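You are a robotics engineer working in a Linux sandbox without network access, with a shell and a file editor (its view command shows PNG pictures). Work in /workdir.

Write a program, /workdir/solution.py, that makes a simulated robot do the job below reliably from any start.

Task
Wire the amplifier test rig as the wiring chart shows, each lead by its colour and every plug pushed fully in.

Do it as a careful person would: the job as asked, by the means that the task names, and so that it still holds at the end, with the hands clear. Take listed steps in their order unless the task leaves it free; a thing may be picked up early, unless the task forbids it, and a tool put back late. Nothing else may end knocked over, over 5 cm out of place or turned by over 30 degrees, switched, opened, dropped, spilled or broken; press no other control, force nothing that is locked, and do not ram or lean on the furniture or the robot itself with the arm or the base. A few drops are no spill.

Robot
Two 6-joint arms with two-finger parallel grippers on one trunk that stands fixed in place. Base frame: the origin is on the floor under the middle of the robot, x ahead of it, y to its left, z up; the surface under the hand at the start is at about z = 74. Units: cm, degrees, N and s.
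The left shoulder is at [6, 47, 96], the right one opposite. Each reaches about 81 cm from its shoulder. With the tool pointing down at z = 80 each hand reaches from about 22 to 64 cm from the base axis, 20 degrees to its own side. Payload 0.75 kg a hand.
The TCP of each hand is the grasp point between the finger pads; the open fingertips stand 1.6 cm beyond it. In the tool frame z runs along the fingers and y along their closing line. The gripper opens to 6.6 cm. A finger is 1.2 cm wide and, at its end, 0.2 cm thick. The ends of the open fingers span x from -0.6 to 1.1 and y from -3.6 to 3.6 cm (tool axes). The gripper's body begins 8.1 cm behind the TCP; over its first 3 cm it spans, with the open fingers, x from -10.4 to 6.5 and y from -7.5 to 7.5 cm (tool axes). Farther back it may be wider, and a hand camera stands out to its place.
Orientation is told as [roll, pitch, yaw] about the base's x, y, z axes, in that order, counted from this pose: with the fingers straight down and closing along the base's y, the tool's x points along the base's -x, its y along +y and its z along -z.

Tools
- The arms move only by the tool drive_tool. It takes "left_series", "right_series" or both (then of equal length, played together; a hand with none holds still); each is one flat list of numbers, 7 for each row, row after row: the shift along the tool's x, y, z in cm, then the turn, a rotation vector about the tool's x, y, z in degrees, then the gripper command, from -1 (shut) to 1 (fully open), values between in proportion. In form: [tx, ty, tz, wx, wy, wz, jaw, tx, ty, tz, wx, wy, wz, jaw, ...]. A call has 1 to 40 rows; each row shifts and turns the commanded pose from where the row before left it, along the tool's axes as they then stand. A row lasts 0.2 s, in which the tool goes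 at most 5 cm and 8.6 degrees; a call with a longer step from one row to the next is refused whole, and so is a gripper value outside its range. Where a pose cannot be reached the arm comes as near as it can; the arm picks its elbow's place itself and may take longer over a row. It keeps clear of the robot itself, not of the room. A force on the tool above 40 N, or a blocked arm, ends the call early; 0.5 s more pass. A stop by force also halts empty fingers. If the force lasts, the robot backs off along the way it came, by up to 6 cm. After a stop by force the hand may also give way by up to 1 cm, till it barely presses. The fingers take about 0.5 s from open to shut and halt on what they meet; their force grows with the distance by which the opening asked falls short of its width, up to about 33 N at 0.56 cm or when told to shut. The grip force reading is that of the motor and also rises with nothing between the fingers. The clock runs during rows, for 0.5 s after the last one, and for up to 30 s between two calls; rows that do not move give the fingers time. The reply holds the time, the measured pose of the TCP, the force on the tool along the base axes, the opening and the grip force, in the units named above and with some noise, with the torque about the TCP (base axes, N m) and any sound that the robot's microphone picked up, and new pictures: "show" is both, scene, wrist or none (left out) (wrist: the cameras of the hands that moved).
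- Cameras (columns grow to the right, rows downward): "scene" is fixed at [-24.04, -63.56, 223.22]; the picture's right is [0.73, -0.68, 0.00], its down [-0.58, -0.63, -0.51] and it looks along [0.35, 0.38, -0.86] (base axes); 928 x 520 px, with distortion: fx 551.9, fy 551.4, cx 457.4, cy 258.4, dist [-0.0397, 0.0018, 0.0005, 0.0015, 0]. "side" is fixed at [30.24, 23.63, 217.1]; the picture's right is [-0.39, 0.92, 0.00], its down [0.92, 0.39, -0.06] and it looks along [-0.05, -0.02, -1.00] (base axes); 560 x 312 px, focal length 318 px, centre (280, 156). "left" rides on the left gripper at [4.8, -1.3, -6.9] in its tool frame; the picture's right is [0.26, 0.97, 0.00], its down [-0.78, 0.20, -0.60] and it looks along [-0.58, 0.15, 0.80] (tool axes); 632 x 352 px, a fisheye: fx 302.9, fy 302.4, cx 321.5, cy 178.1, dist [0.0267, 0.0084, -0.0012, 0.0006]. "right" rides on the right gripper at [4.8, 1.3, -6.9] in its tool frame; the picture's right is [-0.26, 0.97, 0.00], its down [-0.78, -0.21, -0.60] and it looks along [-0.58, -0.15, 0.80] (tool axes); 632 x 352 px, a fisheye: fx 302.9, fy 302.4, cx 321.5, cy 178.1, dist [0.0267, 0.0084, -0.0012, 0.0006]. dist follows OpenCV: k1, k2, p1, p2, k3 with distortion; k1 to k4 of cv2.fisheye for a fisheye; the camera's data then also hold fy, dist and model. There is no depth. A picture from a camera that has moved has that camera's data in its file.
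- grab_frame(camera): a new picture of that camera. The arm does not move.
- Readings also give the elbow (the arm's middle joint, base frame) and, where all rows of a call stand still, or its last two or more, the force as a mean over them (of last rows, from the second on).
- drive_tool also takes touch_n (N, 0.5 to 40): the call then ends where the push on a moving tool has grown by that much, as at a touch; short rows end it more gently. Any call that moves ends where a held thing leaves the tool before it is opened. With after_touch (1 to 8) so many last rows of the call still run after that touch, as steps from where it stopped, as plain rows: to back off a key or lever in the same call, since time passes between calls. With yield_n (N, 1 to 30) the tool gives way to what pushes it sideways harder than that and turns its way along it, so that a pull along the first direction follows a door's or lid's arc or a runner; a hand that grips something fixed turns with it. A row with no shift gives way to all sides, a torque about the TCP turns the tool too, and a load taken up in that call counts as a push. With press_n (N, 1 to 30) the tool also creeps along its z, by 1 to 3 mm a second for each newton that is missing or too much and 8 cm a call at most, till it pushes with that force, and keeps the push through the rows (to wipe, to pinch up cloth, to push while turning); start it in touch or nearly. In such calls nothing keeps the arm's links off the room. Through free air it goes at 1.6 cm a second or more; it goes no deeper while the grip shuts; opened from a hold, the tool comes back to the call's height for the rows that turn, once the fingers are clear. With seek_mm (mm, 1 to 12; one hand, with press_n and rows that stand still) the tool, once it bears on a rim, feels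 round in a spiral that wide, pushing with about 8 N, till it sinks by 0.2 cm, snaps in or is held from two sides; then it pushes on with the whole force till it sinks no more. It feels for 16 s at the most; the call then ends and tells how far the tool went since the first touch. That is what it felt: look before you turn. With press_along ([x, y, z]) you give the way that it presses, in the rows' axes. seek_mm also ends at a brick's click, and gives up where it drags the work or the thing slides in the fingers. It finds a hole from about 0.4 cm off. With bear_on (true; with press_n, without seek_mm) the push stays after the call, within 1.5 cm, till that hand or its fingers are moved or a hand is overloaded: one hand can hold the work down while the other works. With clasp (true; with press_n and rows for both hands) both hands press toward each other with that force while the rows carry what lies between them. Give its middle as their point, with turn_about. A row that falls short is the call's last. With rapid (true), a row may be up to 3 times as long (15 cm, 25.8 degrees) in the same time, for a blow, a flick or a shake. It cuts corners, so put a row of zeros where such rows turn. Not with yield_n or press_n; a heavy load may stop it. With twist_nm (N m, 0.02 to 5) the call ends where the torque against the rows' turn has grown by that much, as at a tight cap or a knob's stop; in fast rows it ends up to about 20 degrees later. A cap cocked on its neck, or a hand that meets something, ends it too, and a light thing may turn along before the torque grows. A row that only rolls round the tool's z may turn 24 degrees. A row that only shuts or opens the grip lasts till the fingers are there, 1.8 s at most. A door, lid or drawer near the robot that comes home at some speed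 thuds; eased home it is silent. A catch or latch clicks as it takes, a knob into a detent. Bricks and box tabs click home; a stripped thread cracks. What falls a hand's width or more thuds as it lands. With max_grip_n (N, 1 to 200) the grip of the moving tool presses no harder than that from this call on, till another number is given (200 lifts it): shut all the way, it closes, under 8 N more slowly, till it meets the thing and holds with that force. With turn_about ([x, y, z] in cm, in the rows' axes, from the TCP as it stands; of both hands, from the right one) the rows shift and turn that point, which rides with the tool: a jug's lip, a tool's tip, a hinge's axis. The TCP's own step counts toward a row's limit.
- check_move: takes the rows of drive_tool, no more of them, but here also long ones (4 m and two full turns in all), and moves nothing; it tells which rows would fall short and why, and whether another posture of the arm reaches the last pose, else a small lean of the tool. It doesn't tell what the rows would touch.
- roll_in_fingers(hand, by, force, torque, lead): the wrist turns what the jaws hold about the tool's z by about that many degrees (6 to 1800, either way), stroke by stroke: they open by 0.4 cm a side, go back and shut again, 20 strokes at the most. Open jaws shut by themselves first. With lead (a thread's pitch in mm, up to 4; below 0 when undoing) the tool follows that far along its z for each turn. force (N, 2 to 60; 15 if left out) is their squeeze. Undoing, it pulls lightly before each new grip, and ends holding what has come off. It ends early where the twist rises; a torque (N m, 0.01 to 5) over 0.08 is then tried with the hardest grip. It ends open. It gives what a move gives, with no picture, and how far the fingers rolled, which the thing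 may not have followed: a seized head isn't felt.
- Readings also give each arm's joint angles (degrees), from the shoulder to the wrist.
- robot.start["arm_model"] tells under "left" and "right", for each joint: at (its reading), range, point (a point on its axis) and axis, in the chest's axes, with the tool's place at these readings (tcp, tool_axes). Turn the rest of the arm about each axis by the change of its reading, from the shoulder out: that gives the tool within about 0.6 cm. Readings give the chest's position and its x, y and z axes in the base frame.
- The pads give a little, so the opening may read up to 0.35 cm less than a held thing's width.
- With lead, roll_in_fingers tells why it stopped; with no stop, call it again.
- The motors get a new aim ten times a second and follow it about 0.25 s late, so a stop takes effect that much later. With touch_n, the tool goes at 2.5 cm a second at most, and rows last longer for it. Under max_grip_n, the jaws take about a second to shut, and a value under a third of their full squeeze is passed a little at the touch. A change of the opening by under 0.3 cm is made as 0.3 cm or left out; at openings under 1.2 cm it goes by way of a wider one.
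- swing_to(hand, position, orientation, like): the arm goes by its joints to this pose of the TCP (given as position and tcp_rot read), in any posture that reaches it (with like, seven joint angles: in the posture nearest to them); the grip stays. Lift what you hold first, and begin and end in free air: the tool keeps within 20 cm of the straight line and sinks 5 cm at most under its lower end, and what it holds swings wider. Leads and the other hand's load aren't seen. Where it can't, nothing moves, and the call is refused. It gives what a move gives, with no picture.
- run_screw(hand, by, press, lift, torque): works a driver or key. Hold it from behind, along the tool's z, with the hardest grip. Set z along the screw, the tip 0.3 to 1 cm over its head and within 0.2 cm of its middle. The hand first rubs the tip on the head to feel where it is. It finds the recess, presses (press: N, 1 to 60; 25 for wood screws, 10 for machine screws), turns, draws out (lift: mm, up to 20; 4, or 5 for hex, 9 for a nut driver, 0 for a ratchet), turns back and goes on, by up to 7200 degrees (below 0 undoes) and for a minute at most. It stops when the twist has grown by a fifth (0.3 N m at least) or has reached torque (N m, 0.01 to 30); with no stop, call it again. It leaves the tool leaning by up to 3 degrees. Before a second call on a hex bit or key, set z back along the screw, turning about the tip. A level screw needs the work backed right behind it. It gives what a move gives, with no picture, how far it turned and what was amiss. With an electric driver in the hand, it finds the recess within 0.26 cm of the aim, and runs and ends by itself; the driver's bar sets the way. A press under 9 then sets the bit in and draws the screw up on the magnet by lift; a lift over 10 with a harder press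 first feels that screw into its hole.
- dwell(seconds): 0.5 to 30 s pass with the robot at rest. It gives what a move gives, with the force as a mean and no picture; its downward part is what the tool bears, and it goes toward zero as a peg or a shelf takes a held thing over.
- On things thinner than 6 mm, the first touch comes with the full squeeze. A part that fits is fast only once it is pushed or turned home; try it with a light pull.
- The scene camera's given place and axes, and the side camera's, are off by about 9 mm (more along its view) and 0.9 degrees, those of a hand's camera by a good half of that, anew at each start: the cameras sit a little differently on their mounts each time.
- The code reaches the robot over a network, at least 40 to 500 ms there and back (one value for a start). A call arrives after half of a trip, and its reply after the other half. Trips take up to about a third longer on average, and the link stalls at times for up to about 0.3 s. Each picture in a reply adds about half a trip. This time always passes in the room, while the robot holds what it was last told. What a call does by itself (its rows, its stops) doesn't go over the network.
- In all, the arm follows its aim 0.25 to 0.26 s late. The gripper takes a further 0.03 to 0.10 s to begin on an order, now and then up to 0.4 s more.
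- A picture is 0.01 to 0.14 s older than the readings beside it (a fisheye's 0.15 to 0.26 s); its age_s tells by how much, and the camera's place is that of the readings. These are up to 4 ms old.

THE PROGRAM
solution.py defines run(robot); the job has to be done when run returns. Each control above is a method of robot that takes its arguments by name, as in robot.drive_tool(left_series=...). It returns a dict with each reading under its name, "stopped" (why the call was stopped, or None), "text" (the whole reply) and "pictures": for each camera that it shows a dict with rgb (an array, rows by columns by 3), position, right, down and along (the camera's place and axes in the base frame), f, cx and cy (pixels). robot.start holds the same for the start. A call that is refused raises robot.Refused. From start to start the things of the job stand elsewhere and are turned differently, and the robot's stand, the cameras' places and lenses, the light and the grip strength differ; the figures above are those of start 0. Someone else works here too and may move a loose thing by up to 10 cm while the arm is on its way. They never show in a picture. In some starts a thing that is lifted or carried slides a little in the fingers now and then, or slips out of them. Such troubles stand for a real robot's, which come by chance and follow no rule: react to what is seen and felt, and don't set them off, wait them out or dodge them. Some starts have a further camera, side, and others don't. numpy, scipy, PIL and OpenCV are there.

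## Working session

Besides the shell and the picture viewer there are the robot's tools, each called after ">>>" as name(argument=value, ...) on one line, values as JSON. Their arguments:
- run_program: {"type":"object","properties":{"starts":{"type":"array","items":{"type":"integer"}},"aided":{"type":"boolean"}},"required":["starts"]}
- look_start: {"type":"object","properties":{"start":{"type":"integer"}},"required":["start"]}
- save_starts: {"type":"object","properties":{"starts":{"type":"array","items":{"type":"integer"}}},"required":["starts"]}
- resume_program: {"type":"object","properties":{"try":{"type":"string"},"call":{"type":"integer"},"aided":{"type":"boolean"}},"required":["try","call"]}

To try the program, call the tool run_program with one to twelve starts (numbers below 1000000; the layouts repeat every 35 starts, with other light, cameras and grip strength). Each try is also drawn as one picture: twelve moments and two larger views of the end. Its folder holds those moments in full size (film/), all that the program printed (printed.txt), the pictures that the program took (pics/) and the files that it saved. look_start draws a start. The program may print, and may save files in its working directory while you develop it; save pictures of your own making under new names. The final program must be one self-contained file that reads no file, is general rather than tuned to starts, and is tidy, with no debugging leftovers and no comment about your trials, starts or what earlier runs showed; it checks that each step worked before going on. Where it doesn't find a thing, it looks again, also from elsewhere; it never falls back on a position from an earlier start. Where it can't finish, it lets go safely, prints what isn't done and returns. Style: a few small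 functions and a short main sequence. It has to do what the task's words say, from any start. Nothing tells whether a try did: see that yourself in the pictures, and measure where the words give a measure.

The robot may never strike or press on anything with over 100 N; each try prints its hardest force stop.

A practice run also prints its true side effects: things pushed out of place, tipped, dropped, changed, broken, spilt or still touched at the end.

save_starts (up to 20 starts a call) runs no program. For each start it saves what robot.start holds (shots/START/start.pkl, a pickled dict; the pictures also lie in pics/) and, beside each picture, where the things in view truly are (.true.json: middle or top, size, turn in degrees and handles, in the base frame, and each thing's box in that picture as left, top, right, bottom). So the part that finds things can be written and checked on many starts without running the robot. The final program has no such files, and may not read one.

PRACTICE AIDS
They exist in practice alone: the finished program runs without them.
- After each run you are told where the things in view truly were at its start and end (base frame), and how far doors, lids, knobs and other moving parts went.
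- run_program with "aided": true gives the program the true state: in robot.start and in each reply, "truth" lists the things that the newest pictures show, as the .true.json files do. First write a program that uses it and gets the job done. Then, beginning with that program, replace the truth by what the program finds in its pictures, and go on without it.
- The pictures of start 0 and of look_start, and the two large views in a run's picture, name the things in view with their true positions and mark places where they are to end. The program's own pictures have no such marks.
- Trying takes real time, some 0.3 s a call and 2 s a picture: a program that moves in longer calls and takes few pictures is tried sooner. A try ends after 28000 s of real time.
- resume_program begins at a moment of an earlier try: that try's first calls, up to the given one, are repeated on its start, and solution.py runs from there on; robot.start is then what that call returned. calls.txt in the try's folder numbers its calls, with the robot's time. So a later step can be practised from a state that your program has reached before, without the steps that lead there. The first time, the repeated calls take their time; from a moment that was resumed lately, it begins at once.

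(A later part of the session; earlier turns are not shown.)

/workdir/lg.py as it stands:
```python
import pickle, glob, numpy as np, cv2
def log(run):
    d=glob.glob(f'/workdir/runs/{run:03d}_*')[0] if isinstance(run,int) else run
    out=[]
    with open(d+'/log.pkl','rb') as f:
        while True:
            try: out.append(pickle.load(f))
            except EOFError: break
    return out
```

```bash
cd /workdir; cat src/40* src/50*
```

```text
# ---------------------------------------------------------------- arms

JOINTS = [0, 1, 3, 4, 5, 6]
STIFFNESS = np.array([310, 340, 600, 150, 250, 60]) / np.radians(1)
WRIST_TO_TCP = 18.5


def usual_lag(reach):
    """Where weight and friction leave each joint beside its command, after rising and after falling."""
    return np.radians([[-.25, reach / 70 - 1, -.3, -.5, -.3, -.3], [.25, reach / 24 - .2, .6, .5, .3, .3]])


class Arm:
    """A soft arm. `tool` is the true pose of its TCP: the read joints plus their `offsets`."""

    def __init__(self, robot, side):
        model, chest = robot.start['arm_model'][side], pose(robot.start['chest position'])
        chest[:3, :3] = np.transpose(robot.start['chest axes'])
        self.robot, self.side, self.sign = robot, side, 1 if side == 'left' else -1
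        self.zero, self.limits = np.radians(model['at'])[JOINTS], np.radians(model['range'])[JOINTS]
        self.points = placed(chest, model['point'])[JOINTS]
        self.axes = unit(np.array(model['axis'])[JOINTS] @ chest[:3, :3].T)
        self.rest = chest @ pose(model['tcp'])
        self.rest[:3, :3] = Rotation.from_matrix(chest[:3, :3] @ np.transpose(model['tool_axes'])).as_matrix()
        self.offsets, self.lag, self.trail = np.zeros(6), usual_lag(30), np.zeros(6)
        self.mount, self.other, self.grip, self.jaws = None, None, None, 6.6
        self.adrift, self.braced, self.snapped = True, False, False
        self.read(robot.start)
        self.command = self.joints

    @property
    def tool(self):
        return self.forward(self.joints + self.offsets)[0]

    def read(self, reply):
        side = self.side
        self.opening, self.picture = reply[side + '_gripper_width'], reply.get('pictures', {}).get(side)
        self.load = norm(reply[side + '_ft_force'])
        self.snapped |= 'snap' in (reply.get('heard') or '')
        self.joints = self.solve(hand(reply[side + '_position'], *reply[side + '_tcp_rot']),
                                 np.radians(reply[side + '_joint angles'])[JOINTS])

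    def view(self):
        view = View(self.picture, self.opening)
        view.camera = self.tool @ self.mount
        view.cover_fingers(self.mount)
        return view

    def forward(self, joints):
        """Tool pose and Jacobian at these joint angles."""
        T, axes, points = np.eye(4), [], []
        for axis, point, angle in zip(self.axes, self.points, joints - self.zero):
            axes.append(T[:3, :3] @ axis)
            points.append(placed(T, point))
            step = np.eye(4)
            step[:3, :3] = cv2.Rodrigues(axis * angle)[0]
            step[:3, 3] = point - step[:3, :3] @ point
            T = T @ step
        T = T @ self.rest
        return T, np.c_[np.cross(axes, T[:3, 3] - points), axes].T

    def bearing(self, T):
        return np.degrees(np.arctan2(*(T[:2, 3] - self.points[0, :2])[::-1]))

    def coordinates(self, joints):
        """The tool's position, roll, pitch and yaw; the yaw follows the wrist without wrapping."""
        T, turn = self.forward(joints)[0], np.degrees(joints[0] - joints[5]) * self.axes[0, 2]
        roll, pitch, yaw = Rotation.from_matrix((T @ hand((0, 0, 0)))[:3, :3]).as_euler('xyz', degrees=True)
        return np.r_[T[:3, 3], roll, pitch, turn + wrapped(yaw - turn)]

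    def solve(self, T, joints=None):
        if joints is None:
            bearing, way = self.bearing(T), self.axes[0, 2]
            joints = np.radians([bearing * way, 10, 90, 0, 70, wrapped(bearing - facing(T)) * way])
        weights = np.repeat([1, 20], 3)
        for _ in range(40):
            here, J = self.forward(joints)
            miss, J = difference(T, here) * weights, J * weights[:, None]
            if norm(miss) < 1e-3:
                break
            step = np.linalg.solve(J.T @ J + .05 * np.eye(6), J.T @ miss)
            joints = joints + step * min(1, .3 / abs(step).max())
        return joints

    def reaches(self, T, elbow=35):
        """Whether the arm gets there with its elbow and its wrist still bent."""
        joints = self.solve(T)
        return (norm(difference(T, self.forward(joints)[0])) < .02
                and joints[2] > np.radians(elbow) and joints[4] > np.radians(16) and abs(joints[3]) < np.radians(72)
                and np.all(abs(joints - self.limits.mean(1)) < np.ptp(self.limits, axis=1) / 2 - .05))

    def clears_body(self, T):
        """Whether the robot's own body leaves room for this pose."""
        rows = self.rows(self.solve(shifted(T, x=-.4, z=-.6)) - self.offsets, 4)
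        return 'in reach' in self.robot.check_move(**{self.side + '_series': rows})['text']

    def command_for(self, goal, push):
        """Joint command that brings the tool to rest at the goal, or presses there with the force `push`."""
        joints = self.solve(goal) - self.offsets
        if push is not None:
            return joints - self.trail + self.forward(joints)[1][:3].T @ push / STIFFNESS
        if norm(goal[:3, 3] - self.tool[:3, 3]) > 4:
            self.lag = usual_lag(norm(goal[:2, 3] - self.points[0, :2]))
        joints[3:] = np.where(abs(joints - self.joints) < np.radians(.4), self.joints, joints)[3:]
        here, J = self.forward(joints + self.offsets)
        joints[:3] += np.linalg.lstsq(J[:3, :3], goal[:3, 3] - here[:3, 3], .05)[0]
        way = joints - self.joints
        return joints - np.select([way > 4e-4, way < -4e-4], self.lag, np.clip(self.joints - self.command, *self.lag))

    def learn_lag(self, before):
        lag, way, middle = np.clip(self.trail, *self.lag + [[-.02], [.02]]), self.joints - before, self.lag.mean(0)
        self.lag[0] = np.where((way > 4e-4) & (lag < middle) | (lag < self.lag[0]), lag, self.lag[0])
        self.lag[1] = np.where((way < -4e-4) & (lag > middle) | (lag > self.lag[1]), lag, self.lag[1])

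    def rows(self, command, count, hold=0):
        """Rows that lead straight from the present command to this one."""
        path = np.linspace(self.coordinates(self.command), self.coordinates(command), count + 1)
        poses = [hand(c[:3], *c[3:]) for c in path]
        steps = [difference(inv(a) @ b, np.eye(4)) for a, b in zip(poses, poses[1:])] + [np.zeros(6)] * hold
        return [float(v) for step in steps for v in (*step[:3], *np.degrees(step[3:]), self.jaws / 3.3 - 1)]

    def reset_command(self):
        """After a stop, tell the robot the commanded pose outright, so that later steps count from it."""
        if self.adrift:
            *position, roll, pitch, yaw = map(float, self.coordinates(self.command))
            with suppress(self.robot.Refused):
                self.read(self.robot.swing_to(hand=self.side, position=position, orientation=[roll, pitch, wrapped(yaw)],
                                              like=np.insert(np.degrees(self.command), 2, 0).tolist()))
                self.adrift = False
                note('reset', self.side, np.degrees(self.joints - self.command))

    def go(self, goal, push=None, **options):
        move({self: goal}, {} if push is None else {self: push}, **options)

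    def bear(self, force, boost=(0, 0, 0), **options):
        """Press with this force from where the tool stands; the wrist alone adds `boost`."""
        T, J = self.forward(self.joints)
        torques = J.T @ np.r_[force, np.cross(WRIST_TO_TCP * T[:3, 2], boost)]
        drive({self: self.joints - self.lag.mean(0) + torques / STIFFNESS}, .5, **options)
        note('bear', self.side[0], np.round(force), self.tool[:3, 3], 'F', globals()['force'](self).round())

    def set_jaws(self, width):
        self.jaws = width
        try:
            drive({self: self.command}, hold=3)
        except Hitch:
            drive({self: self.command}, hold=3)

    def look(self):
        drive({self: self.command}, hold=0, look=True)

    def holds(self):
        return self.jaws == 0 and .85 < self.opening < 1.15


def drive(commands, speed=4, hold=1, look=False, batch=16):
    """Take the arms to these joint commands together, in calls of `batch` rows."""
    ways = [arm.coordinates(command) - arm.coordinates(arm.command) for arm, command in commands.items()]
    count = int(max(max(norm(way[:3]) / speed, norm(way[3:]) / 6.5) for way in ways)) + 1
    series = {arm.side + '_series': arm.rows(command, count, hold + look) for arm, command in commands.items()}
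    first, total = next(iter(commands)), count + hold + look
    for rows in np.array_split(np.arange(7 * total).reshape(-1, 7), -(-total // batch)):
        try:
            reply = first.robot.drive_tool(show='wrist' if look and rows[-1, 0] == 7 * total - 7 else 'none',
                                           **{key: numbers[rows[0, 0]:rows[-1, -1] + 1] for key, numbers in series.items()})
        except first.robot.Refused:
            reply = dict(first.robot.dwell(seconds=.5), stopped='refused')
        short = 'out of reach' in reply['text']
        for arm in (first, first.other):
            arm.read(reply)
            arm.braced &= arm not in commands and not reply['stopped']
            if reply['stopped'] or short and arm in commands:
                arm.command, arm.adrift = arm.joints, True
        if reply['stopped'] or short:
            raise Hitch('the arm was stopped')
    for arm, command in commands.items():
        arm.command = command


def move(goals, pushes=(), speed=4, **options):
    """Take the tools to these true poses: through free air, or on the same way with `pushes` (N)."""
    pushes, before = dict(pushes), {arm: arm.joints for arm in goals}
    drive({arm: arm.command_for(goal, pushes.get(arm)) for arm, goal in goals.items()}, speed, **options)
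    for arm in goals:
        note('move', arm.side[0], arm.coordinates(arm.joints + arm.offsets).round(1), 'err', difference(arm.tool, goals[arm]) * DEG, 'w', arm.opening, 'F', force(arm).round(), 'lag', np.degrees(arm.joints - arm.command).round(1), 'v', speed, 'P' * (arm in pushes))
        if arm not in pushes:
            arm.trail = arm.joints - arm.command
            if speed < 1:
                arm.learn_lag(before[arm])


def rise(*arms, height=13):
    """Lift the hands that are lower than that over the table."""
    low = {arm: shifted(arm.tool, z=TABLE + height - arm.tool[2, 3]) for arm in arms if arm.tool[2, 3] < TABLE + height - 1.5}
    if low:
        move(low)
    for arm in arms:
        arm.reset_command()


def first_lean(arm, make, leans, elbow=35):
    """The first of the leans with which the arm reaches the pose `make(*lean)`."""
    for lean in leans:
        T = make(*lean)
        if arm.reaches(T, elbow) and (T[0, 3] > 32 or arm.clears_body(T)):
            return lean
    raise Hitch('a place is out of reach')


# ---------------------------------------------------------------- finding the rig

OFFSET_SPREAD = np.radians([.9, .4, .4, 2, 1.5, 1.5])
# Place before the rig and roll, pitch and yaw of the left hand; the right hand mirrors them.
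SURVEY = [((-11, 22, 23), 0, -15, 0), ((-10, 26, 19), 0, -10, 35), ((-11, 21, 18), 0, -10, -45),
          ((-15, 17, 12), -15, -25, 0), ((-15, 45, 16), 0, -15, -60), ((-9, 32, 13), 10, -20, 0)]


class Bench:
    """The two arms, the rig's pose and the colour that sits in each socket."""

    def __init__(self, robot):
        self.arms = left, right = Arm(robot, 'left'), Arm(robot, 'right')
        left.other, right.other = right, left
        self.rig, self.home, self.plugged = pose((49, 0, TABLE)), None, {}


def mirrored(arm, position, roll=0, pitch=0, yaw=0):
    return hand(np.multiply(position, (1, arm.sign, 1)), roll * arm.sign, pitch, yaw * arm.sign)


def find_mounts(arms):
    """Find each camera's true place on its hand from the outline of the open fingers."""
    fits = {arm: [] for arm in arms}
    for spot in ((27, 42, 98), (24, 30, 92), (27, 55, 94), (22, 36, 88)):
        move({arm: mirrored(arm, spot, pitch=5) for arm in arms}, look=True)
        for arm in arms:
            camera = pose(arm.picture['position'])
            camera[:3, :3] = np.transpose([arm.picture[axis] for axis in ('right', 'down', 'along')])
            fits[arm].append(fit_model(View(arm.picture, arm.opening), finger_edges(arm.opening),
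                                       inv(camera) @ arm.tool, (1.8, 1.8, 1.8), (.7, .7, .7, .4, .4, .4)))
            arm.mount = inv(max(fits[arm], key=share).to_camera)
            note('mount', arm.side, share(fits[arm][-1]), arm.mount[:3, 3])
        if all(max(map(share, fits[arm])) > .62 for arm in arms):
            return


def fit_rig(view, guess, span, spread):
    yaws = np.linspace(-6, 6, 5) if span[1] > 5 else (0,)
    fit = fit_model(view, RIG_EDGES, inv(view.camera) @ guess, span, spread, yaws)
    note('rigfit', span, fit.score, share(fit), difference(view.camera @ fit.to_camera, guess) * DEG)
    return fit if share(fit) > (.2 if span[1] > 2 else .12) and fit.score > 25 else None


def calibrate(bench, sightings):
    """Find the joint offsets and the rig's pose that explain all sightings (arm, joints, fit)."""
    slack = np.diag(np.repeat([.07, np.radians(.15)], 3) ** 2)
    weights = [inv(np.linalg.cholesky(inv(fit.certainty + 1e-2 * np.eye(6)) + slack)) for *_, fit in sightings]

    def misfit(x):
        bench.rig, terms = pose(x[:3], yaw=x[3]), [[(x[2] - TABLE) / .03]]
        for arm, offsets in zip(bench.arms, x[4:].reshape(2, 6)):
            arm.offsets = offsets * OFFSET_SPREAD
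        for weight, (arm, joints, fit) in zip(weights, sightings):
            seen = arm.forward(joints + arm.offsets)[0] @ arm.mount @ fit.to_camera
            terms.append(weight @ difference(inv(seen) @ bench.rig @ fit.pivot, fit.pivot))
        return np.concatenate(terms + [x[4:]])

    guess = np.r_[bench.rig[:3, 3], heading(bench.rig), *(arm.offsets / OFFSET_SPREAD for arm in bench.arms)]
    misfit(least_squares(misfit, guess, loss='soft_l1', f_scale=2, ftol=1e-5, max_nfev=30).x)
    note('calib', bench.rig[:3, 3], heading(bench.rig), *(np.degrees(a.offsets) for a in bench.arms), 'cost', norm(misfit(np.r_[bench.rig[:3, 3], heading(bench.rig), *(arm.offsets / OFFSET_SPREAD for arm in bench.arms)])) ** 2)


def survey(bench):
    """Look at the rig from several sides, which also shows each arm's joint offsets."""
    rise(*bench.arms)
    find_mounts(bench.arms)
    sightings = []
    for tried, (spot, *angles) in enumerate(SURVEY * 2, 1):
        spot = spot if sightings else (*spot[:2], 23)
        move({arm: bench.rig @ mirrored(arm, spot, *angles) for arm in bench.arms}, look=True)
        for arm in bench.arms:
            known = sum(seer is arm for seer, *_ in sightings)
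            fit = (known and fit_rig(arm.view(), bench.rig, (2.5, 2.5, 1), (2, 2, 2, 4, 4, 4))
                   or fit_rig(arm.view(), bench.rig, (10, 16, 2), (8, 8, 3, 4, 4, 6)))
            if fit:
                sightings.append((arm, arm.joints, fit))
                calibrate(bench, sightings)
        if tried >= len(SURVEY) and all(sum(seer is arm for seer, *_ in sightings) > 3 for arm in bench.arms):
            bench.home = bench.rig
            return
    raise Hitch('the rig was not found')


def sight_rig(bench, arm, span=1.5):
    """The rig's pose as this arm's newest picture shows it."""
    view = arm.view()
    fit = fit_rig(view, bench.rig, (span, span, 0), (span, span, .2, .25, .25, span))
    if not fit:
        raise Hitch('the rig is not in sight')
    bench.rig = level(view.camera @ fit.to_camera @ fit.pivot, TABLE) @ pose(-fit.pivot[:3, 3] * (1, 1, 0))
    return view.camera @ fit.to_camera


def locate_rig(bench, arm):
    """Look at the rig from above its front, and from further places if need be."""
    rise(*bench.arms)
    arm.jaws = 6.6
    for spot in ((-3, 24, 18), (-4, 32, 24), (4, 16, 24), (2, 42, 24)):
        arm.go(bench.rig @ mirrored(arm, spot), look=True)
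        for span in (2.5, 12):
            with suppress(Hitch):
                return sight_rig(bench, arm, span)
    raise Hitch('the rig is lost from sight')


def park(*arms):
    rise(*arms)
    move({arm: mirrored(arm, (34, 45, 94), pitch=5) for arm in arms})


# ---------------------------------------------------------------- moving and holding the rig

def finger_at(rig, position, pitch, roll):
    """A tool pose at a place in the rig's frame, leaning back and then sideways."""
    return rig @ pose(position, roll=roll) @ hand((0, 0, 0), pitch=pitch)


def ends_of(rig):
    return placed(rig, [(0, 35, 0), (0, -35, 0)])[:, 0]


def contact(bench, arm, out):
    """The tool's pose in the rig's frame with the shut fingers at the back (out = 1) or front of an end unit."""
    def touch(pitch):
        spot = (12, 33.3, 8) if out > 0 else (-.9, 34, 7.6)
        return finger_at(np.eye(4), np.multiply(spot, (1, arm.sign, 1)), pitch, -20 * arm.sign * (out > 0))

    pitches = (-25, -15) if out > 0 else (-28, -20, -10)
    return touch(*first_lean(arm, lambda pitch: bench.rig @ pose((out, 0, 0)) @ touch(pitch), product(pitches)))


def shove(bench, arms, out, goal):
    """Slide the rig to the goal with fingers at the back (out = 1) or front of these arms' end units."""
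    def poses(rig, gap, up=0):
        return {arm: rig @ pose((gap * out, 0, up)) @ touch for arm, touch in contacts.items()}

    park(*bench.arms)
    contacts, start = {arm: contact(bench, arm, out) for arm in arms}, bench.rig
    for arm in arms:
        arm.jaws = 0
    over_top, clear, speed = (-1.2, 1.3, .7) if out > 0 else (2.2, 2.2, .3)
    for gap, up in ((over_top, 6), (clear, 2.6), (clear, 0)):
        move(poses(start, gap, up))
    move(poses(start, clear - .9), speed=.5)
    bench.rig = goal
    move(poses(goal, 0), {arm: (-5.5 * out, 0, 0) for arm in arms}, speed=speed, batch=8)
    note('shoved', *(force(arm).round() for arm in arms))
    move(poses(goal, clear), speed=1.5)
    move(poses(goal, clear - .3, 6))


def slide_rig(bench, wanted, short=2):
    """Bring the fronts of the rig's ends to these x, or at most `short` nearer, looking after each shove."""
    for _ in range(6):
        ends = ends_of(bench.rig)
        out = 1 if max(ends - wanted) > 2 else -1
        excess = (ends - wanted) * out
        note('slide miss', ends - wanted, bench.rig[1, 3])
        if max(excess) <= (2 if out > 0 else short):
            return
        arms, (left, right) = list(compress(bench.arms, excess > 1)), np.where(excess > 1, wanted, ends)
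        with suppress(Hitch):
            shove(bench, arms, out, pose(((left + right) / 2, bench.rig[1, 3], TABLE), yaw=np.degrees((right - left) / 70)))
        locate_rig(bench, arms[0])
    raise Hitch('the rig could not be moved')


def hook_over(bench, arm, socket):
    """Lay the shut fingers on the rig's back edge, as near to the socket as the arm reaches."""
    def hook(y, back, gap=0, z=6.5):
        return finger_at(bench.rig, (back + 1.5 + gap, y, z), -17, -33 * arm.sign)

    spots = [(y, back) for left, right, _, back, _ in UNITS[1:-1] for y in np.linspace(right + 1, left - 1, 9) - arm.sign * .5
             if (y - SOCKETS[socket]) * arm.sign > 8]
    y, back = first_lean(arm, hook, sorted(spots, key=lambda spot: spot[0] * arm.sign), elbow=62)
    if norm((arm.tool - hook(y, back))[:3, 3] * (1, .5, 1)) > 1.6:
        rise(arm)
        arm.jaws = 0
        arm.go(shifted(hook(y, back, -1, 13), y=5 * arm.sign))
        arm.go(shifted(hook(y, back, .5, 9), y=arm.sign), speed=2)
        arm.go(hook(y, back, .3), speed=1)
    return hook(y, back)


def brace(bench, arm, socket):
    """Hold the rig down and toward the robot: the harder the farther from the socket, as the force reading allows."""
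    hook = hook_over(bench, arm, socket)
    lever = abs(placed(inv(bench.rig), hook[:3, 3])[1] - SOCKETS[socket])
    way, most = np.array([-.7, 0, -1]), np.clip(.7 * lever, 14, 22)
    if not arm.braced:
        for push in np.arange(10, most + 1, 4):
            try:
                arm.bear(push * way)
            except Hitch:
                arm.bear((push - 5) * way)
                break
            if arm.load > 27:
                break
    arm.braced = True
    note('brace', lever, placed(inv(bench.rig), arm.tool[:3, 3]) - placed(inv(bench.rig), hook[:3, 3]), force(arm).round(), np.degrees(arm.joints[2:5]).round())
```

```bash
cd /workdir; cat src/60* src/90*; cat dev.py; cat exp.py; cat sm.py
```

```text
# ---------------------------------------------------------------- taking a plug

# Grips as (distance behind the body, pitch, roll). The rough ones only serve to move a plug to a better place.
ROUGH_GRIPS = [(back, pitch, roll) for back in (0, 5, 9) for roll in (0, 20, -20, 35, -35) for pitch in (-15, 0, 15)]
# The hand's outline with nearly shut fingers: depth along the tool, half width, and reach along -x and +x.
HAND_OUTLINE = np.array([(-11, 8, 11, 7), (-7.6, 8, 11, 7), (-7, 6.2, 6.4, 7), (-3.4, 5.5, 2.6, 7),
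                         (-2.5, 3.5, 2.1, 2.1), (1.6, 1.8, .6, 1.2)])


def loose(bench, view, plugs):
    """Those of the plugs that lie beside the rig and are not a plugged one seen against the table."""
    eye, kept = view.camera[:3, 3], []
    for plug in plugs:
        middle = placed(plug.pose, (1.35, 0, 0))
        x, y, _ = placed(inv(bench.rig), middle)
        above = placed(inv(bench.rig), middle + (eye - middle) * (SOCKET_Z - RADIUS) / (eye[2] - middle[2]))
        if not (x > -1 and abs(y) < 38) and all(np.hypot(above[0] + 2, above[1] - SOCKETS[socket]) > 2
                                                 for socket, colour in bench.plugged.items() if colour == plug.colour):
            kept.append(plug)
    return kept


def search(bench, arm, colour, near):
    """The loose plugs of this colour as seen from one place after another, beginning with `near`."""
    spots = [np.array((x, bench.home[1, 3] + y * arm.sign)) for x, y in product((26, 37), (14, 31, 48, 64))]
    for spot in [near] + sorted(spots, key=lambda spot: norm(spot - near)):
        with suppress(Hitch):
            rise(arm)
            arm.jaws = 6.6
            arm.go(hand((*spot, 96), pitch=15), look=True)
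            view = arm.view()
            plugs = loose(bench, view, find_plugs(view, [colour], spot + (5, 0), 22))[:2]
            yield sorted(plugs, key=lambda plug: .15 * abs(plug.pose[0, 3] - 24) - plug.score
                         if norm(plugs[0].pose[:2, 3] - plugs[-1].pose[:2, 3]) < 8 else 0)


def gripping(pitch, roll=0):
    """The tool's pose in a plug's frame, with the pads on its body and their ends on the table."""
    tip, tilt = placed(hand((0, 0, 0), pitch=pitch), (.78, 0, 1.6)), np.radians(abs(roll))
    beyond = (RADIUS - (RADIUS + .2) * np.sin(tilt)) / np.cos(tilt)
    return pose(roll=roll) @ hand((.8 - tip[0], 0, -tip[2] - beyond), pitch=pitch)


def over(arm, plug, back, pitch, roll):
    """The tool's pose for gripping a lying plug, turned a little where the wrist's range ends."""
    turn = wrapped(heading(plug) - arm.bearing(plug))
    return plug @ pose((1.3 - back, 0, 0), yaw=np.clip(turn, -163, 163) - turn) @ pose((-1.3, 0, 0)) @ gripping(pitch, roll)


def choose_grip(bench, arm, plug, grips):
    """The first grip in which the hand reaches the plug and keeps clear of the rig and its plugs."""
    plugged = [(x, SOCKETS[socket], SOCKET_Z) for socket in bench.plugged for x in (-2, -3, -4)]
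    wall = placed(bench.home, grid(np.arange(-40, 10, 2), [-82], np.arange(0, 14, 2)).reshape(-1, 3))
    obstacles = np.r_[placed(bench.rig, [*RIG_EDGES[:, 0], *plugged]), wall]

    def is_clear(grip):
        x, y, z = placed(inv(over(arm, plug, *grip)), obstacles).T
        side, ahead, behind = (np.interp(z, HAND_OUTLINE[:, 0], size, right=0) for size in HAND_OUTLINE.T[1:])
        return not np.any((abs(y) < side) & (-ahead < x) & (x < behind))

    return first_lean(arm, lambda *grip: over(arm, plug, *grip), filter(is_clear, grips))


def look_closely(bench, arm, plug, grips):
    """Follow the plug with the hand right above it until it lies still there; gives its pose and a grip."""
    rise(arm, height=10)
    where, arm.jaws = plug.pose, 4.2
    grip = choose_grip(bench, arm, where, grips)
    arm.go(shifted(over(arm, where, *grip) @ pose((0, 0, -5)), z=6))
    for _ in range(4):
        arm.go(over(arm, where, *grip) @ pose((0, 0, -5)), look=True)
        view = arm.view()
        found = loose(bench, view, find_plugs(view, [plug.colour], placed(where, (1.35, 0, 0)), 6, .35))
        if not found:
            break
        last, where = where, min((p.pose for p in found), key=lambda T: norm(difference(T, where)))
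        note('close', plug.colour, grip, where[:3, 3], heading(where), 'moved', difference(where, last) * DEG, truth(where))
        if norm(difference(where, last) * (1, 1, 1, 0, 0, 5)) < 1.5:
            return where, grip
        grip = choose_grip(bench, arm, where, grips)
    raise Hitch(f'the {plug.colour} plug is not where it was seen')


def take(arm, plug, back, pitch, roll):
    """Grip the plug, or its cable at `back` behind it, and lift it; sets the tool's pose in the plug's frame."""
    goal, arm.jaws = over(arm, plug, back, pitch, roll), 2.4
    for up in (2.2, 1.3, .7):
        arm.go(shifted(goal, z=up), speed=2 if up > 2 else .5)
    arm.jaws = 1.7
    arm.go(goal, push=(0, 0, -3), speed=.5)
    arm.set_jaws(0)
    tool = arm.tool
    table = min(placed(tool, [(.78, .72, 1.6), (.78, -.72, 1.6)])[:, 2].min(), TABLE + .1)
    middle = tool[:3, 3] + tool[:3, 2] * (table + RADIUS - tool[2, 3]) / tool[2, 2]
    held = pose(middle, yaw=facing(tool))
    held = held @ pose((placed(inv(held), plug[:3, 3])[0] - back, 0, 0), roll=roll)
    note('take', arm.opening, 'table', table, 'held-plug', difference(held, plug) * DEG, truth(held))
    if not (arm.holds() or back and arm.opening > .1):
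        arm.set_jaws(2.4)
        raise Hitch('the plug was missed')
    arm.grip = inv(held) @ tool
    arm.go(shifted(tool, z=3), speed=1.5)
    note('lifted', arm.opening, truth(arm.tool @ inv(arm.grip)))


def let_go(arm):
    """Ease off, open a little and draw the fingers back along themselves."""
    with suppress(Hitch):
        arm.bear((0, 0, 0))
    tool, arm.grip = arm.tool, None
    arm.set_jaws(1.9)
    arm.go(tool @ pose((0, 0, -3.5)), speed=1.5)


def resting_place(bench, arm, colour):
    """Where a plug of this lead lies well in reach, outside its first socket."""
    return bench.rig @ pose((-7.5, SOCKETS[CHART[colour][0]] + 20 * arm.sign, RADIUS), yaw=-90 * arm.sign)


def put_down(bench, arm, colour):
    """Lay the held plug on the table, to be taken anew."""
    with suppress(Hitch):
        x, y, _ = placed(inv(bench.rig), arm.tool[:3, 3])
        if x > -5 and abs(y) < 38:
            arm.go(shifted(arm.tool, x=-3), speed=1)
        rise(arm, height=11)
        for up in (9, 1.5, .2):
            arm.go(shifted(resting_place(bench, arm, colour), z=up) @ arm.grip, speed=3)
    let_go(arm)


# ---------------------------------------------------------------- plugging it in

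# Places of a plug's rear shoulder: pin on the socket's rim, caught in its mouth, and fully in.
RIM, HALF_IN, HOME = -4.6, -3.45, -2.75


def holding_at(arm, rig, socket, x, y=0, z=0):
    """The tool's pose with the held plug before the socket; the hand rolls toward a far-off shoulder."""
    def rolled(roll, *shift):
        return rig @ pose(np.add(shift, (0, SOCKETS[socket], SOCKET_Z)), roll=-roll * arm.sign) @ arm.grip

    rolls = (roll for elbow in (70, 60, 35) for roll in range(0, 50, 10) if arm.reaches(rolled(roll, HOME, 0, 0), elbow))
    return rolled(next(rolls, 40), x, y, z)


def is_tall(socket):
    return abs(SOCKETS[socket]) > 23


def carry(bench, arm, socket, trailing):
    """Bring the held plug along the front of the rig. A loose lead is made to trail along it, clear of the
    table's edge; one for the rig's middle is lifted right up first and laid out where its other plug is in reach."""
    def before_rig(x, y, z, pitch, yaw):
        return bench.rig @ hand((x, y, z), pitch=pitch, yaw=yaw)

    y, turn = placed(inv(bench.rig), arm.tool[:3, 3])[1], arm.coordinates(arm.joints)[5]
    yaws = (-75 * arm.sign,) * 2 if trailing else (turn / 2, 0)
    way = [before_rig(-4, y - 4 * arm.sign, 11.5, 0, yaws[0])]
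    if trailing and not is_tall(socket):
        way = [before_rig(-8, y, 42, 0, yaws[0]), before_rig(-7, SOCKETS[socket] + 29 * arm.sign, 42, 0, yaws[0])]
    for goal in (shifted(arm.tool, z=6), *way, before_rig(-4, SOCKETS[socket] + 7 * arm.sign, 11.5, -5, yaws[1])):
        arm.go(goal, speed=3)
        if not arm.holds():
            raise Hitch('the plug slipped out')


def present(bench, arm, socket, slack):
    """Hold the plug where its socket is in view, and take its pose in the fingers anew if its tip is off by `slack`."""
    arm.go(holding_at(arm, bench.rig, socket, -8, z=5), speed=3, look=True)
    if not arm.holds():
        raise Hitch('the plug slipped out')
    seen = seen_grip(arm)
    off = placed(arm.grip @ inv(seen), (4.3, 0, 0)) - (4.3, 0, 0)
    note('present', off, 'lean', np.degrees(np.arcsin(arm.grip[0, 2])), np.degrees(np.arcsin(seen[0, 2])), truth(arm.tool @ inv(arm.grip)))
    if norm(off * (.6, 1, 1)) > slack:
        arm.grip = seen
    if not (8 if is_tall(socket) else -2) < np.degrees(np.arcsin(arm.grip[0, 2])) < 36:
        raise Hitch('the plug has turned in the fingers')


def depth(bench, arm):
    """How far in the held plug's shoulder is at the least, by the hand's place and by a new picture."""
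    arm.look()
    tool = inv(sight_rig(bench, arm)) @ arm.tool
    felt, seen = (placed(tool @ inv(grip), (2.7, 0, 0))[0] - 2.7 for grip in (arm.grip, seen_grip(arm)))
    note('depth', felt, seen, arm.snapped, np.degrees(arm.joints[2]), bench.rig[:2, 3], heading(bench.rig), truth(arm.tool @ inv(arm.grip)))
    return min(felt, seen + .15)


def line_up(arm, goal, way):
    """Glide down to the goal along the way, in short steps that make up for the joints' friction."""
    for _ in range(3):
        for back, up in ((2.4, 1.6), (1.4, .8), (.6, .3), (0, 0)):
            arm.go(shifted(goal, *(0, 0, up) - back * way), speed=2 if back > 2 else .4)
        note('lined', difference(arm.tool, goal) * DEG)
        if norm(np.cross(arm.tool[:3, 3] - goal[:3, 3], way)) < .2:
            return


def press(bench, arm, socket, pushes):
    """Press on and a little down, ever harder, until the plug snaps in or the grip or the rig gives way."""
    start, way = arm.tool[:3, 3], bench.rig[:3, 0]
    with suppress(Hitch):
        if not arm.other.braced:
            brace(bench, arm.other, socket)
        for push in pushes:
            if not arm.snapped and (arm.tool[:3, 3] - start) @ way < 1.3:
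                share = min(.8 * push, 26)
                arm.bear(share * way + min(push / 3, 9) * arm.tool[:3, 2], (push - share) * way, hold=2)
                note('press', push, arm.snapped, (arm.tool[:3, 3] - start), 'F', force(arm).round(), force(arm.other).round(), placed(inv(bench.rig), arm.other.tool[:3, 3]))


def set_in(bench, arm, socket):
    """Slide the held plug's pin into the socket's mouth; on the rim, look again and try a little aside."""
    for tried, (y, z) in enumerate(((0, 0), (0, 0), (0, .3), (0, -.3), (.3, 0), (-.3, 0))):
        present(bench, arm, socket, .12 if tried else .25)
        with suppress(Hitch):
            rig = sight_rig(bench, arm)
            line_up(arm, holding_at(arm, rig, socket, RIM - .3, y, z), rig[:3, 0])
            note('before', socket, y, z, placed(inv(rig), (arm.tool @ inv(arm.grip))[:3, 3]) - (0, SOCKETS[socket], SOCKET_Z), truth(arm.tool @ inv(arm.grip)))
            arm.go(holding_at(arm, rig, socket, RIM + .5, y, z), push=rig[:3, 0], speed=.4)
            arm.go(holding_at(arm, rig, socket, HALF_IN, y, z), push=4 * rig[:3, 0], speed=.4)
        for push in (18, 27):
            press(bench, arm, socket, [push])
            reached = HOME if arm.snapped else depth(bench, arm)
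            if reached > HALF_IN - .35:
                return
            if reached < RIM + .4:
                break
        arm.go(holding_at(arm, bench.rig, socket, RIM - 1.5), speed=.7)
    raise Hitch('the plug does not go in')


def move_grip(bench, arm, socket, shoulder, opening, way):
    """Let a half-set plug go, and grip again where this way of (back, up) from the first grip ends."""
    arm.bear((0, 0, 0), look=True)
    rig = sight_rig(bench, arm)
    arm.set_jaws(opening)
    for back, up in way:
        arm.go(holding_at(arm, rig, socket, shoulder - back, z=up), speed=.5)
    arm.set_jaws(0)
    note('behind', way[-1], arm.opening, placed(inv(rig), (arm.tool @ inv(arm.grip))[:3, 3]) - (shoulder, SOCKETS[socket], SOCKET_Z), bench.rig[:2, 3], heading(bench.rig))


def press_from_behind(bench, arm, socket):
    """Press a half-set plug by its shoulder; failing that, take its body again, which shows if it is still there."""
    with suppress(Hitch):
        arm.bear((0, 0, 0))
    shoulder = min(depth(bench, arm), HALF_IN + .25)
    if shoulder > HALF_IN - .3 and not arm.snapped:
        with suppress(Hitch):
            move_grip(bench, arm, socket, shoulder, 1.9, ((2.7, 0), (2.3, 0), (1.95, 0)))
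            brace(bench, arm.other, socket)
            press(bench, arm, socket, (18, 27, 34, 40, 45))
        if not arm.snapped:
            move_grip(bench, arm, socket, shoulder, 2.6, ((1.6, 1.2), (.7, .5), (0, 0)))
    if not (arm.snapped or shoulder > HALF_IN - .3 and arm.holds()):
        raise Hitch('the plug is not in its socket')


def plug_in(bench, arm, socket):
    """Set the held plug in its socket, press it home and let go; tells whether it snapped in."""
    arm.snapped = False
    set_in(bench, arm, socket)
    for _ in range(4):
        if not arm.snapped:
            press(bench, arm, socket, (24, 30, 35, 40, 45))
        if not arm.snapped:
            press_from_behind(bench, arm, socket)
    with suppress(Hitch):
        let_go(arm)
    return arm.snapped


def inspect(bench, arm, socket):
    arm.jaws = 6.6
    arm.go(finger_at(bench.rig, (-2, SOCKETS[socket] + 3 * arm.sign, 12), -5, -15 * arm.sign), look=True)
    sight_rig(bench, arm)
    note('after', socket, bench.rig[:3, 3], heading(bench.rig), truth(bench.rig @ pose((HOME, SOCKETS[socket], SOCKET_Z))))


def fetch(bench, arm, colour, socket, near):
    """Find and take a plug of this colour; tells whether it is held fit to be plugged in."""
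    pitches = (-20, -15, -10) if is_tall(socket) else (-15, -8, -2)
    grips = [(0, pitch, roll) for roll in (0, 10, -10, 20, -20) for pitch in pitches]
    for plugs in search(bench, arm, colour, near):
        for choice, plug in product((grips, grips + ROUGH_GRIPS), plugs):
            note('=====', colour, socket, len(choice), plug.pose[:3, 3], heading(plug.pose), truth(plug.pose))
            with suppress(Hitch):
                where, grip = look_closely(bench, arm, plug, choice)
                take(arm, where, *grip)
                return grip in grips
    raise Hitch(f'no loose {colour} plug was found')


def connect(bench, arm, colour, socket):
    """Put one plug of this lead into the socket, trying anew after each hitch."""
    first = socket == CHART[colour][0]
    near = bench.home[:2, 3] * (0, 1) + (30, 58 * arm.sign) if first else resting_place(bench, arm, colour)[:2, 3]
    for _ in range(5):
        try:
            slide_rig(bench, np.clip(bench.home[0, 3] - 12, 38, 42), short=3)
            rise(arm)
            arm.go(hand((*near, 96), pitch=15))
            brace(bench, arm.other, socket)
            if fetch(bench, arm, colour, socket, near):
                carry(bench, arm, socket, colour not in bench.plugged.values())
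                seated = plug_in(bench, arm, socket)
                bench.plugged[socket] = colour
                with suppress(Hitch):
                    inspect(bench, arm, socket)
                return seated
        except Hitch:
            pass
        with suppress(Hitch):
            if arm.grip is not None:
                near = resting_place(bench, arm, colour)[:2, 3]
                put_down(bench, arm, colour) if arm.opening > .1 else let_go(arm)
            locate_rig(bench, arm)
    return False


def run(robot):
    bench = Bench(robot)
    try:
        survey(bench)
        for colour, sockets in CHART.items():
            for socket in sockets:
                if not connect(bench, bench.arms[SOCKETS[sockets[0]] < 0], colour, socket):
                    print(f'Not done: the {colour} lead is not fully in {socket}')
        slide_rig(bench, ends_of(bench.home))
    except Hitch as hitch:
        print('Not done:', hitch)
    park(*bench.arms)


# ======================= development harness
import pickle, os, traceback, time as _time
DEG = np.array([1, 1, 1, 57.3, 57.3, 57.3])
np.set_printoptions(precision=2, suppress=True, linewidth=250)
HITCHES = [0]
def _hitch(self, text):
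    Exception.__init__(self, text); HITCHES[0] += REC.n >= len(REC.old)
    note('HITCH', text, '@', '>'.join(f.name for f in traceback.extract_stack()[-6:-1] if f.name not in ('run', '<module>')))
Hitch.__init__ = _hitch
class Rec:
    def __init__(s, robot, replay=None, upto=0, out='.'):
        s.r = robot; s.n = 0; s.old = []; s.f = open(out + '/log.pkl', 'wb'); s.notes = open(out + '/notes.txt', 'w'); s.times = open(out + '/times.txt', 'w'); s.Refused = getattr(robot, 'Refused', ValueError)
        if replay:
            with open(replay + '/log.pkl', 'rb') as f:
                try:
                    while len(s.old) <= upto: s.old.append(pickle.load(f))
                except EOFError: pass
        s.start = s.last = s.old[0][2] if s.old else robot.start; s.truth = []; s.dump('start', {}, s.start)
    def dump(s, name, kw, res): pickle.dump((name, kw, res), s.f); s.f.flush()
    def __getattr__(s, name):
        def call(**kw):
            s.n += 1
            if s.n < len(s.old):
                res = s.old[s.n][2]; s.old[s.n - 1] = None
                o = s.old[s.n][1]
                if any(k not in o or np.shape(o[k]) != np.shape(kw[k]) or (np.ndim(kw[k]) and np.abs(np.subtract(o[k], kw[k])).max() > .05) for k in kw): note('REPLAY DIFFERS')
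            elif s.r is None or s.last.get('time', 0) > LIMIT[0] or HITCHES[0] > LIMIT[1]: raise SystemExit
            else:
                t0 = _time.time(); res = getattr(s.r, name)(**kw)
                print(s.n, round(_time.time() - t0, 1), round(res.get('time', 0) - s.last.get('time', 0), 1), len(res.get('pictures', {})), file=s.times, flush=True)
            s.dump(name, kw, res); s.last = res if 'left_position' in res else s.last
            if res.get('pictures'): s.truth = res.get('truth', [])
            if res.get('stopped'): note('STOPPED', res['stopped'][:150])
            ex = [l for l in res.get('text', '').split('\n') if l and not l.startswith(('left_', 'right_', 'chest', 'time', 'stopped', 'left joints', 'right joints', 'every row', 'stops so far', 'left hand would', 'right hand would'))]
            if ex: note('TEXT', ' | '.join(ex)[:200])
            return res
        return call
def note(*a):
    f = lambda v: f'{v:.2f}' if isinstance(v, (float, np.floating)) else str(v)
    print(REC.n, f"t{REC.last.get('time', 0):.0f}", *map(f, a), file=REC.notes, flush=True)
def truth(T):
    c = placed(T, (1.75, 0, 0)); ts = [t for t in REC.last.get('truth', []) if 'plug' in t['name']]
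    if not ts: return ''
    t = min(ts, key=lambda t: norm(t['centre'] - c))
    return f"TRUE d{placed(inv(T), t['centre']) - (1.75, 0, 0)} yaw{wrapped(t['yaw'] + 90 - heading(T)):.0f} tilt{t['tilt']}"
def things(what=''):
    r = REC.grab_frame(camera='scene'); T = r.get('truth', [])
    return 'THINGS ' + ' '.join(f"{t['name'].split()[0][0]}{tuple(np.round(t['centre']).astype(int).tolist())}".replace(' ', '') for t in T if what in t['name'])
def layout():
    P = [pickle.load(open(f'/workdir/shots/{n}/start.pkl', 'rb'))['left_position'] for n in range(35)] if os.path.exists('/workdir/shots') else None
    return int(np.argmin(norm(np.subtract(P, REC.start['left_position']), axis=1)))
def force(arm): return np.array(REC.last.get(arm.side + '_mean force', REC.last[arm.side + '_ft_force']))
_run = run
def run(robot, out='.'):
    global REC
    REC = Rec(robot, *REPLAY, out=out); t0 = _time.time()
    try: _run(REC)
    except SystemExit: pass
    except Exception: print(traceback.format_exc()[-900:])
    print('calls', REC.n, 'sim', REC.last.get('time'), 'real', round(_time.time() - t0))
_carry = carry
def carry(bench, arm, socket, trailing):
    _carry(bench, arm, socket, trailing)
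    if trailing: note('carried', things('plug'))
import sys,re,glob
run=sys.argv[1]; pat=sys.argv[3] if len(sys.argv)>3 else 'HITCH|=====|corner|slide|depth|press|take|after|brace|STOPPED'
for n in (eval(sys.argv[2]) if len(sys.argv)>2 and sys.argv[2] else sorted(int(d.split('start')[1]) for d in glob.glob(f'runs/{run}_start*'))):
    print('## start',n)
    for l in open(f'runs/{run}_start{n}/notes.txt'):
        if re.search(pat,l): print(re.sub(r'\s+',' ',l.replace('the force on the tool passed its limit at','F').replace('TRUE','T'))[:int(sys.argv[4]) if len(sys.argv)>4 else 130])
```

```bash
cd /workdir; cat tr.py pv.py fm.py dry.py ed.py; ls runs | tail -5; nproc; free -g
```

```text
"""tr.py RUN START a b side: readings per call"""
from lg import *
import sys
L=log(f'runs/{sys.argv[1]}_start{sys.argv[2]}'); s=sys.argv[5]
for i in range(int(sys.argv[3]),int(sys.argv[4])+1):
    n,kw,r=L[i]
    if s+'_position' in r: print(i,n[:5],''.join(k[0] for k in kw if k.endswith('series')),np.round(r[s+'_position'],1),np.round(r[s+'_tcp_rot']),'F',np.round(r[s+'_ft_force']),'q',np.delete(r[s+'_joint angles'],2),'w',r[s+'_gripper_width'],r.get('heard') or '','STOP'*bool(r.get('stopped')))
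"""pv.py RUN 'start:call start:call ...' [cols] [scale]: hand pictures, turned upright"""
from lg import *; from mont import *
import sys
ims=[];lab=[];C={}
k=float(sys.argv[4]) if len(sys.argv)>4 else 1
for it in sys.argv[2].split():
    n,i=map(int,it.split(':'))
    if n not in C: C={n:log(f'runs/{sys.argv[1]}_start{n}')}
    for s,p in C[n][i][2].get('pictures',{}).items():
        a=p['rgb'][...,::-1] if s in('scene','side') else p['rgb'][::-1,::-1,::-1]
        ims.append(cv2.resize(np.clip((a/255.)**.75*255,0,255).astype(np.uint8),None,fx=k,fy=k,interpolation=cv2.INTER_AREA)); lab.append(f'{n}:{i} {s}')
mont(ims,int(sys.argv[3]) if len(sys.argv)>3 else 2,'v/a.png',lab)
"""fm.py RUN 'start:idx ...' cols scale: film frames"""
import cv2,glob,sys; from mont import mont
ims=[];lab=[];k=float(sys.argv[4]) if len(sys.argv)>4 else 1
for it in sys.argv[2].split():
    n,i=map(int,it.split(':')); F=sorted(glob.glob(f'/workdir/runs/{sys.argv[1]}_start{n}/film/*')); ims.append(cv2.resize(cv2.imread(F[i]),None,fx=k,fy=k,interpolation=cv2.INTER_AREA)); lab.append(f'{n}:'+F[i].split('/')[-1][:-4])
mont(ims,int(sys.argv[3]),'v/a.png',lab)
import sys,os
os.makedirs('/tmp/rp',exist_ok=True)
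exec(open('/workdir/solution.py').read()); REPLAY=('/workdir/runs/'+sys.argv[1],int(sys.argv[2])); run(None,'/tmp/rp')
def sub(p,*pairs):
    s=open(p).read()
    for a,b in pairs:
        assert s.count(a)==1,(p,a,s.count(a)); s=s.replace(a,b)
    open(p,'w').write(s)
def between(p,a,b,new):
    s=open(p).read(); i=s.index(a); j=s.index(b,i) if b else len(s); open(p,'w').write(s[:i]+new+s[j:])
042_start33
042_start34
042_start6
042_start7
042_start8
2
               total        used        free      shared  buff/cache   available
Mem:               3           0           2           0           1           3
Swap:              0           0           0
```

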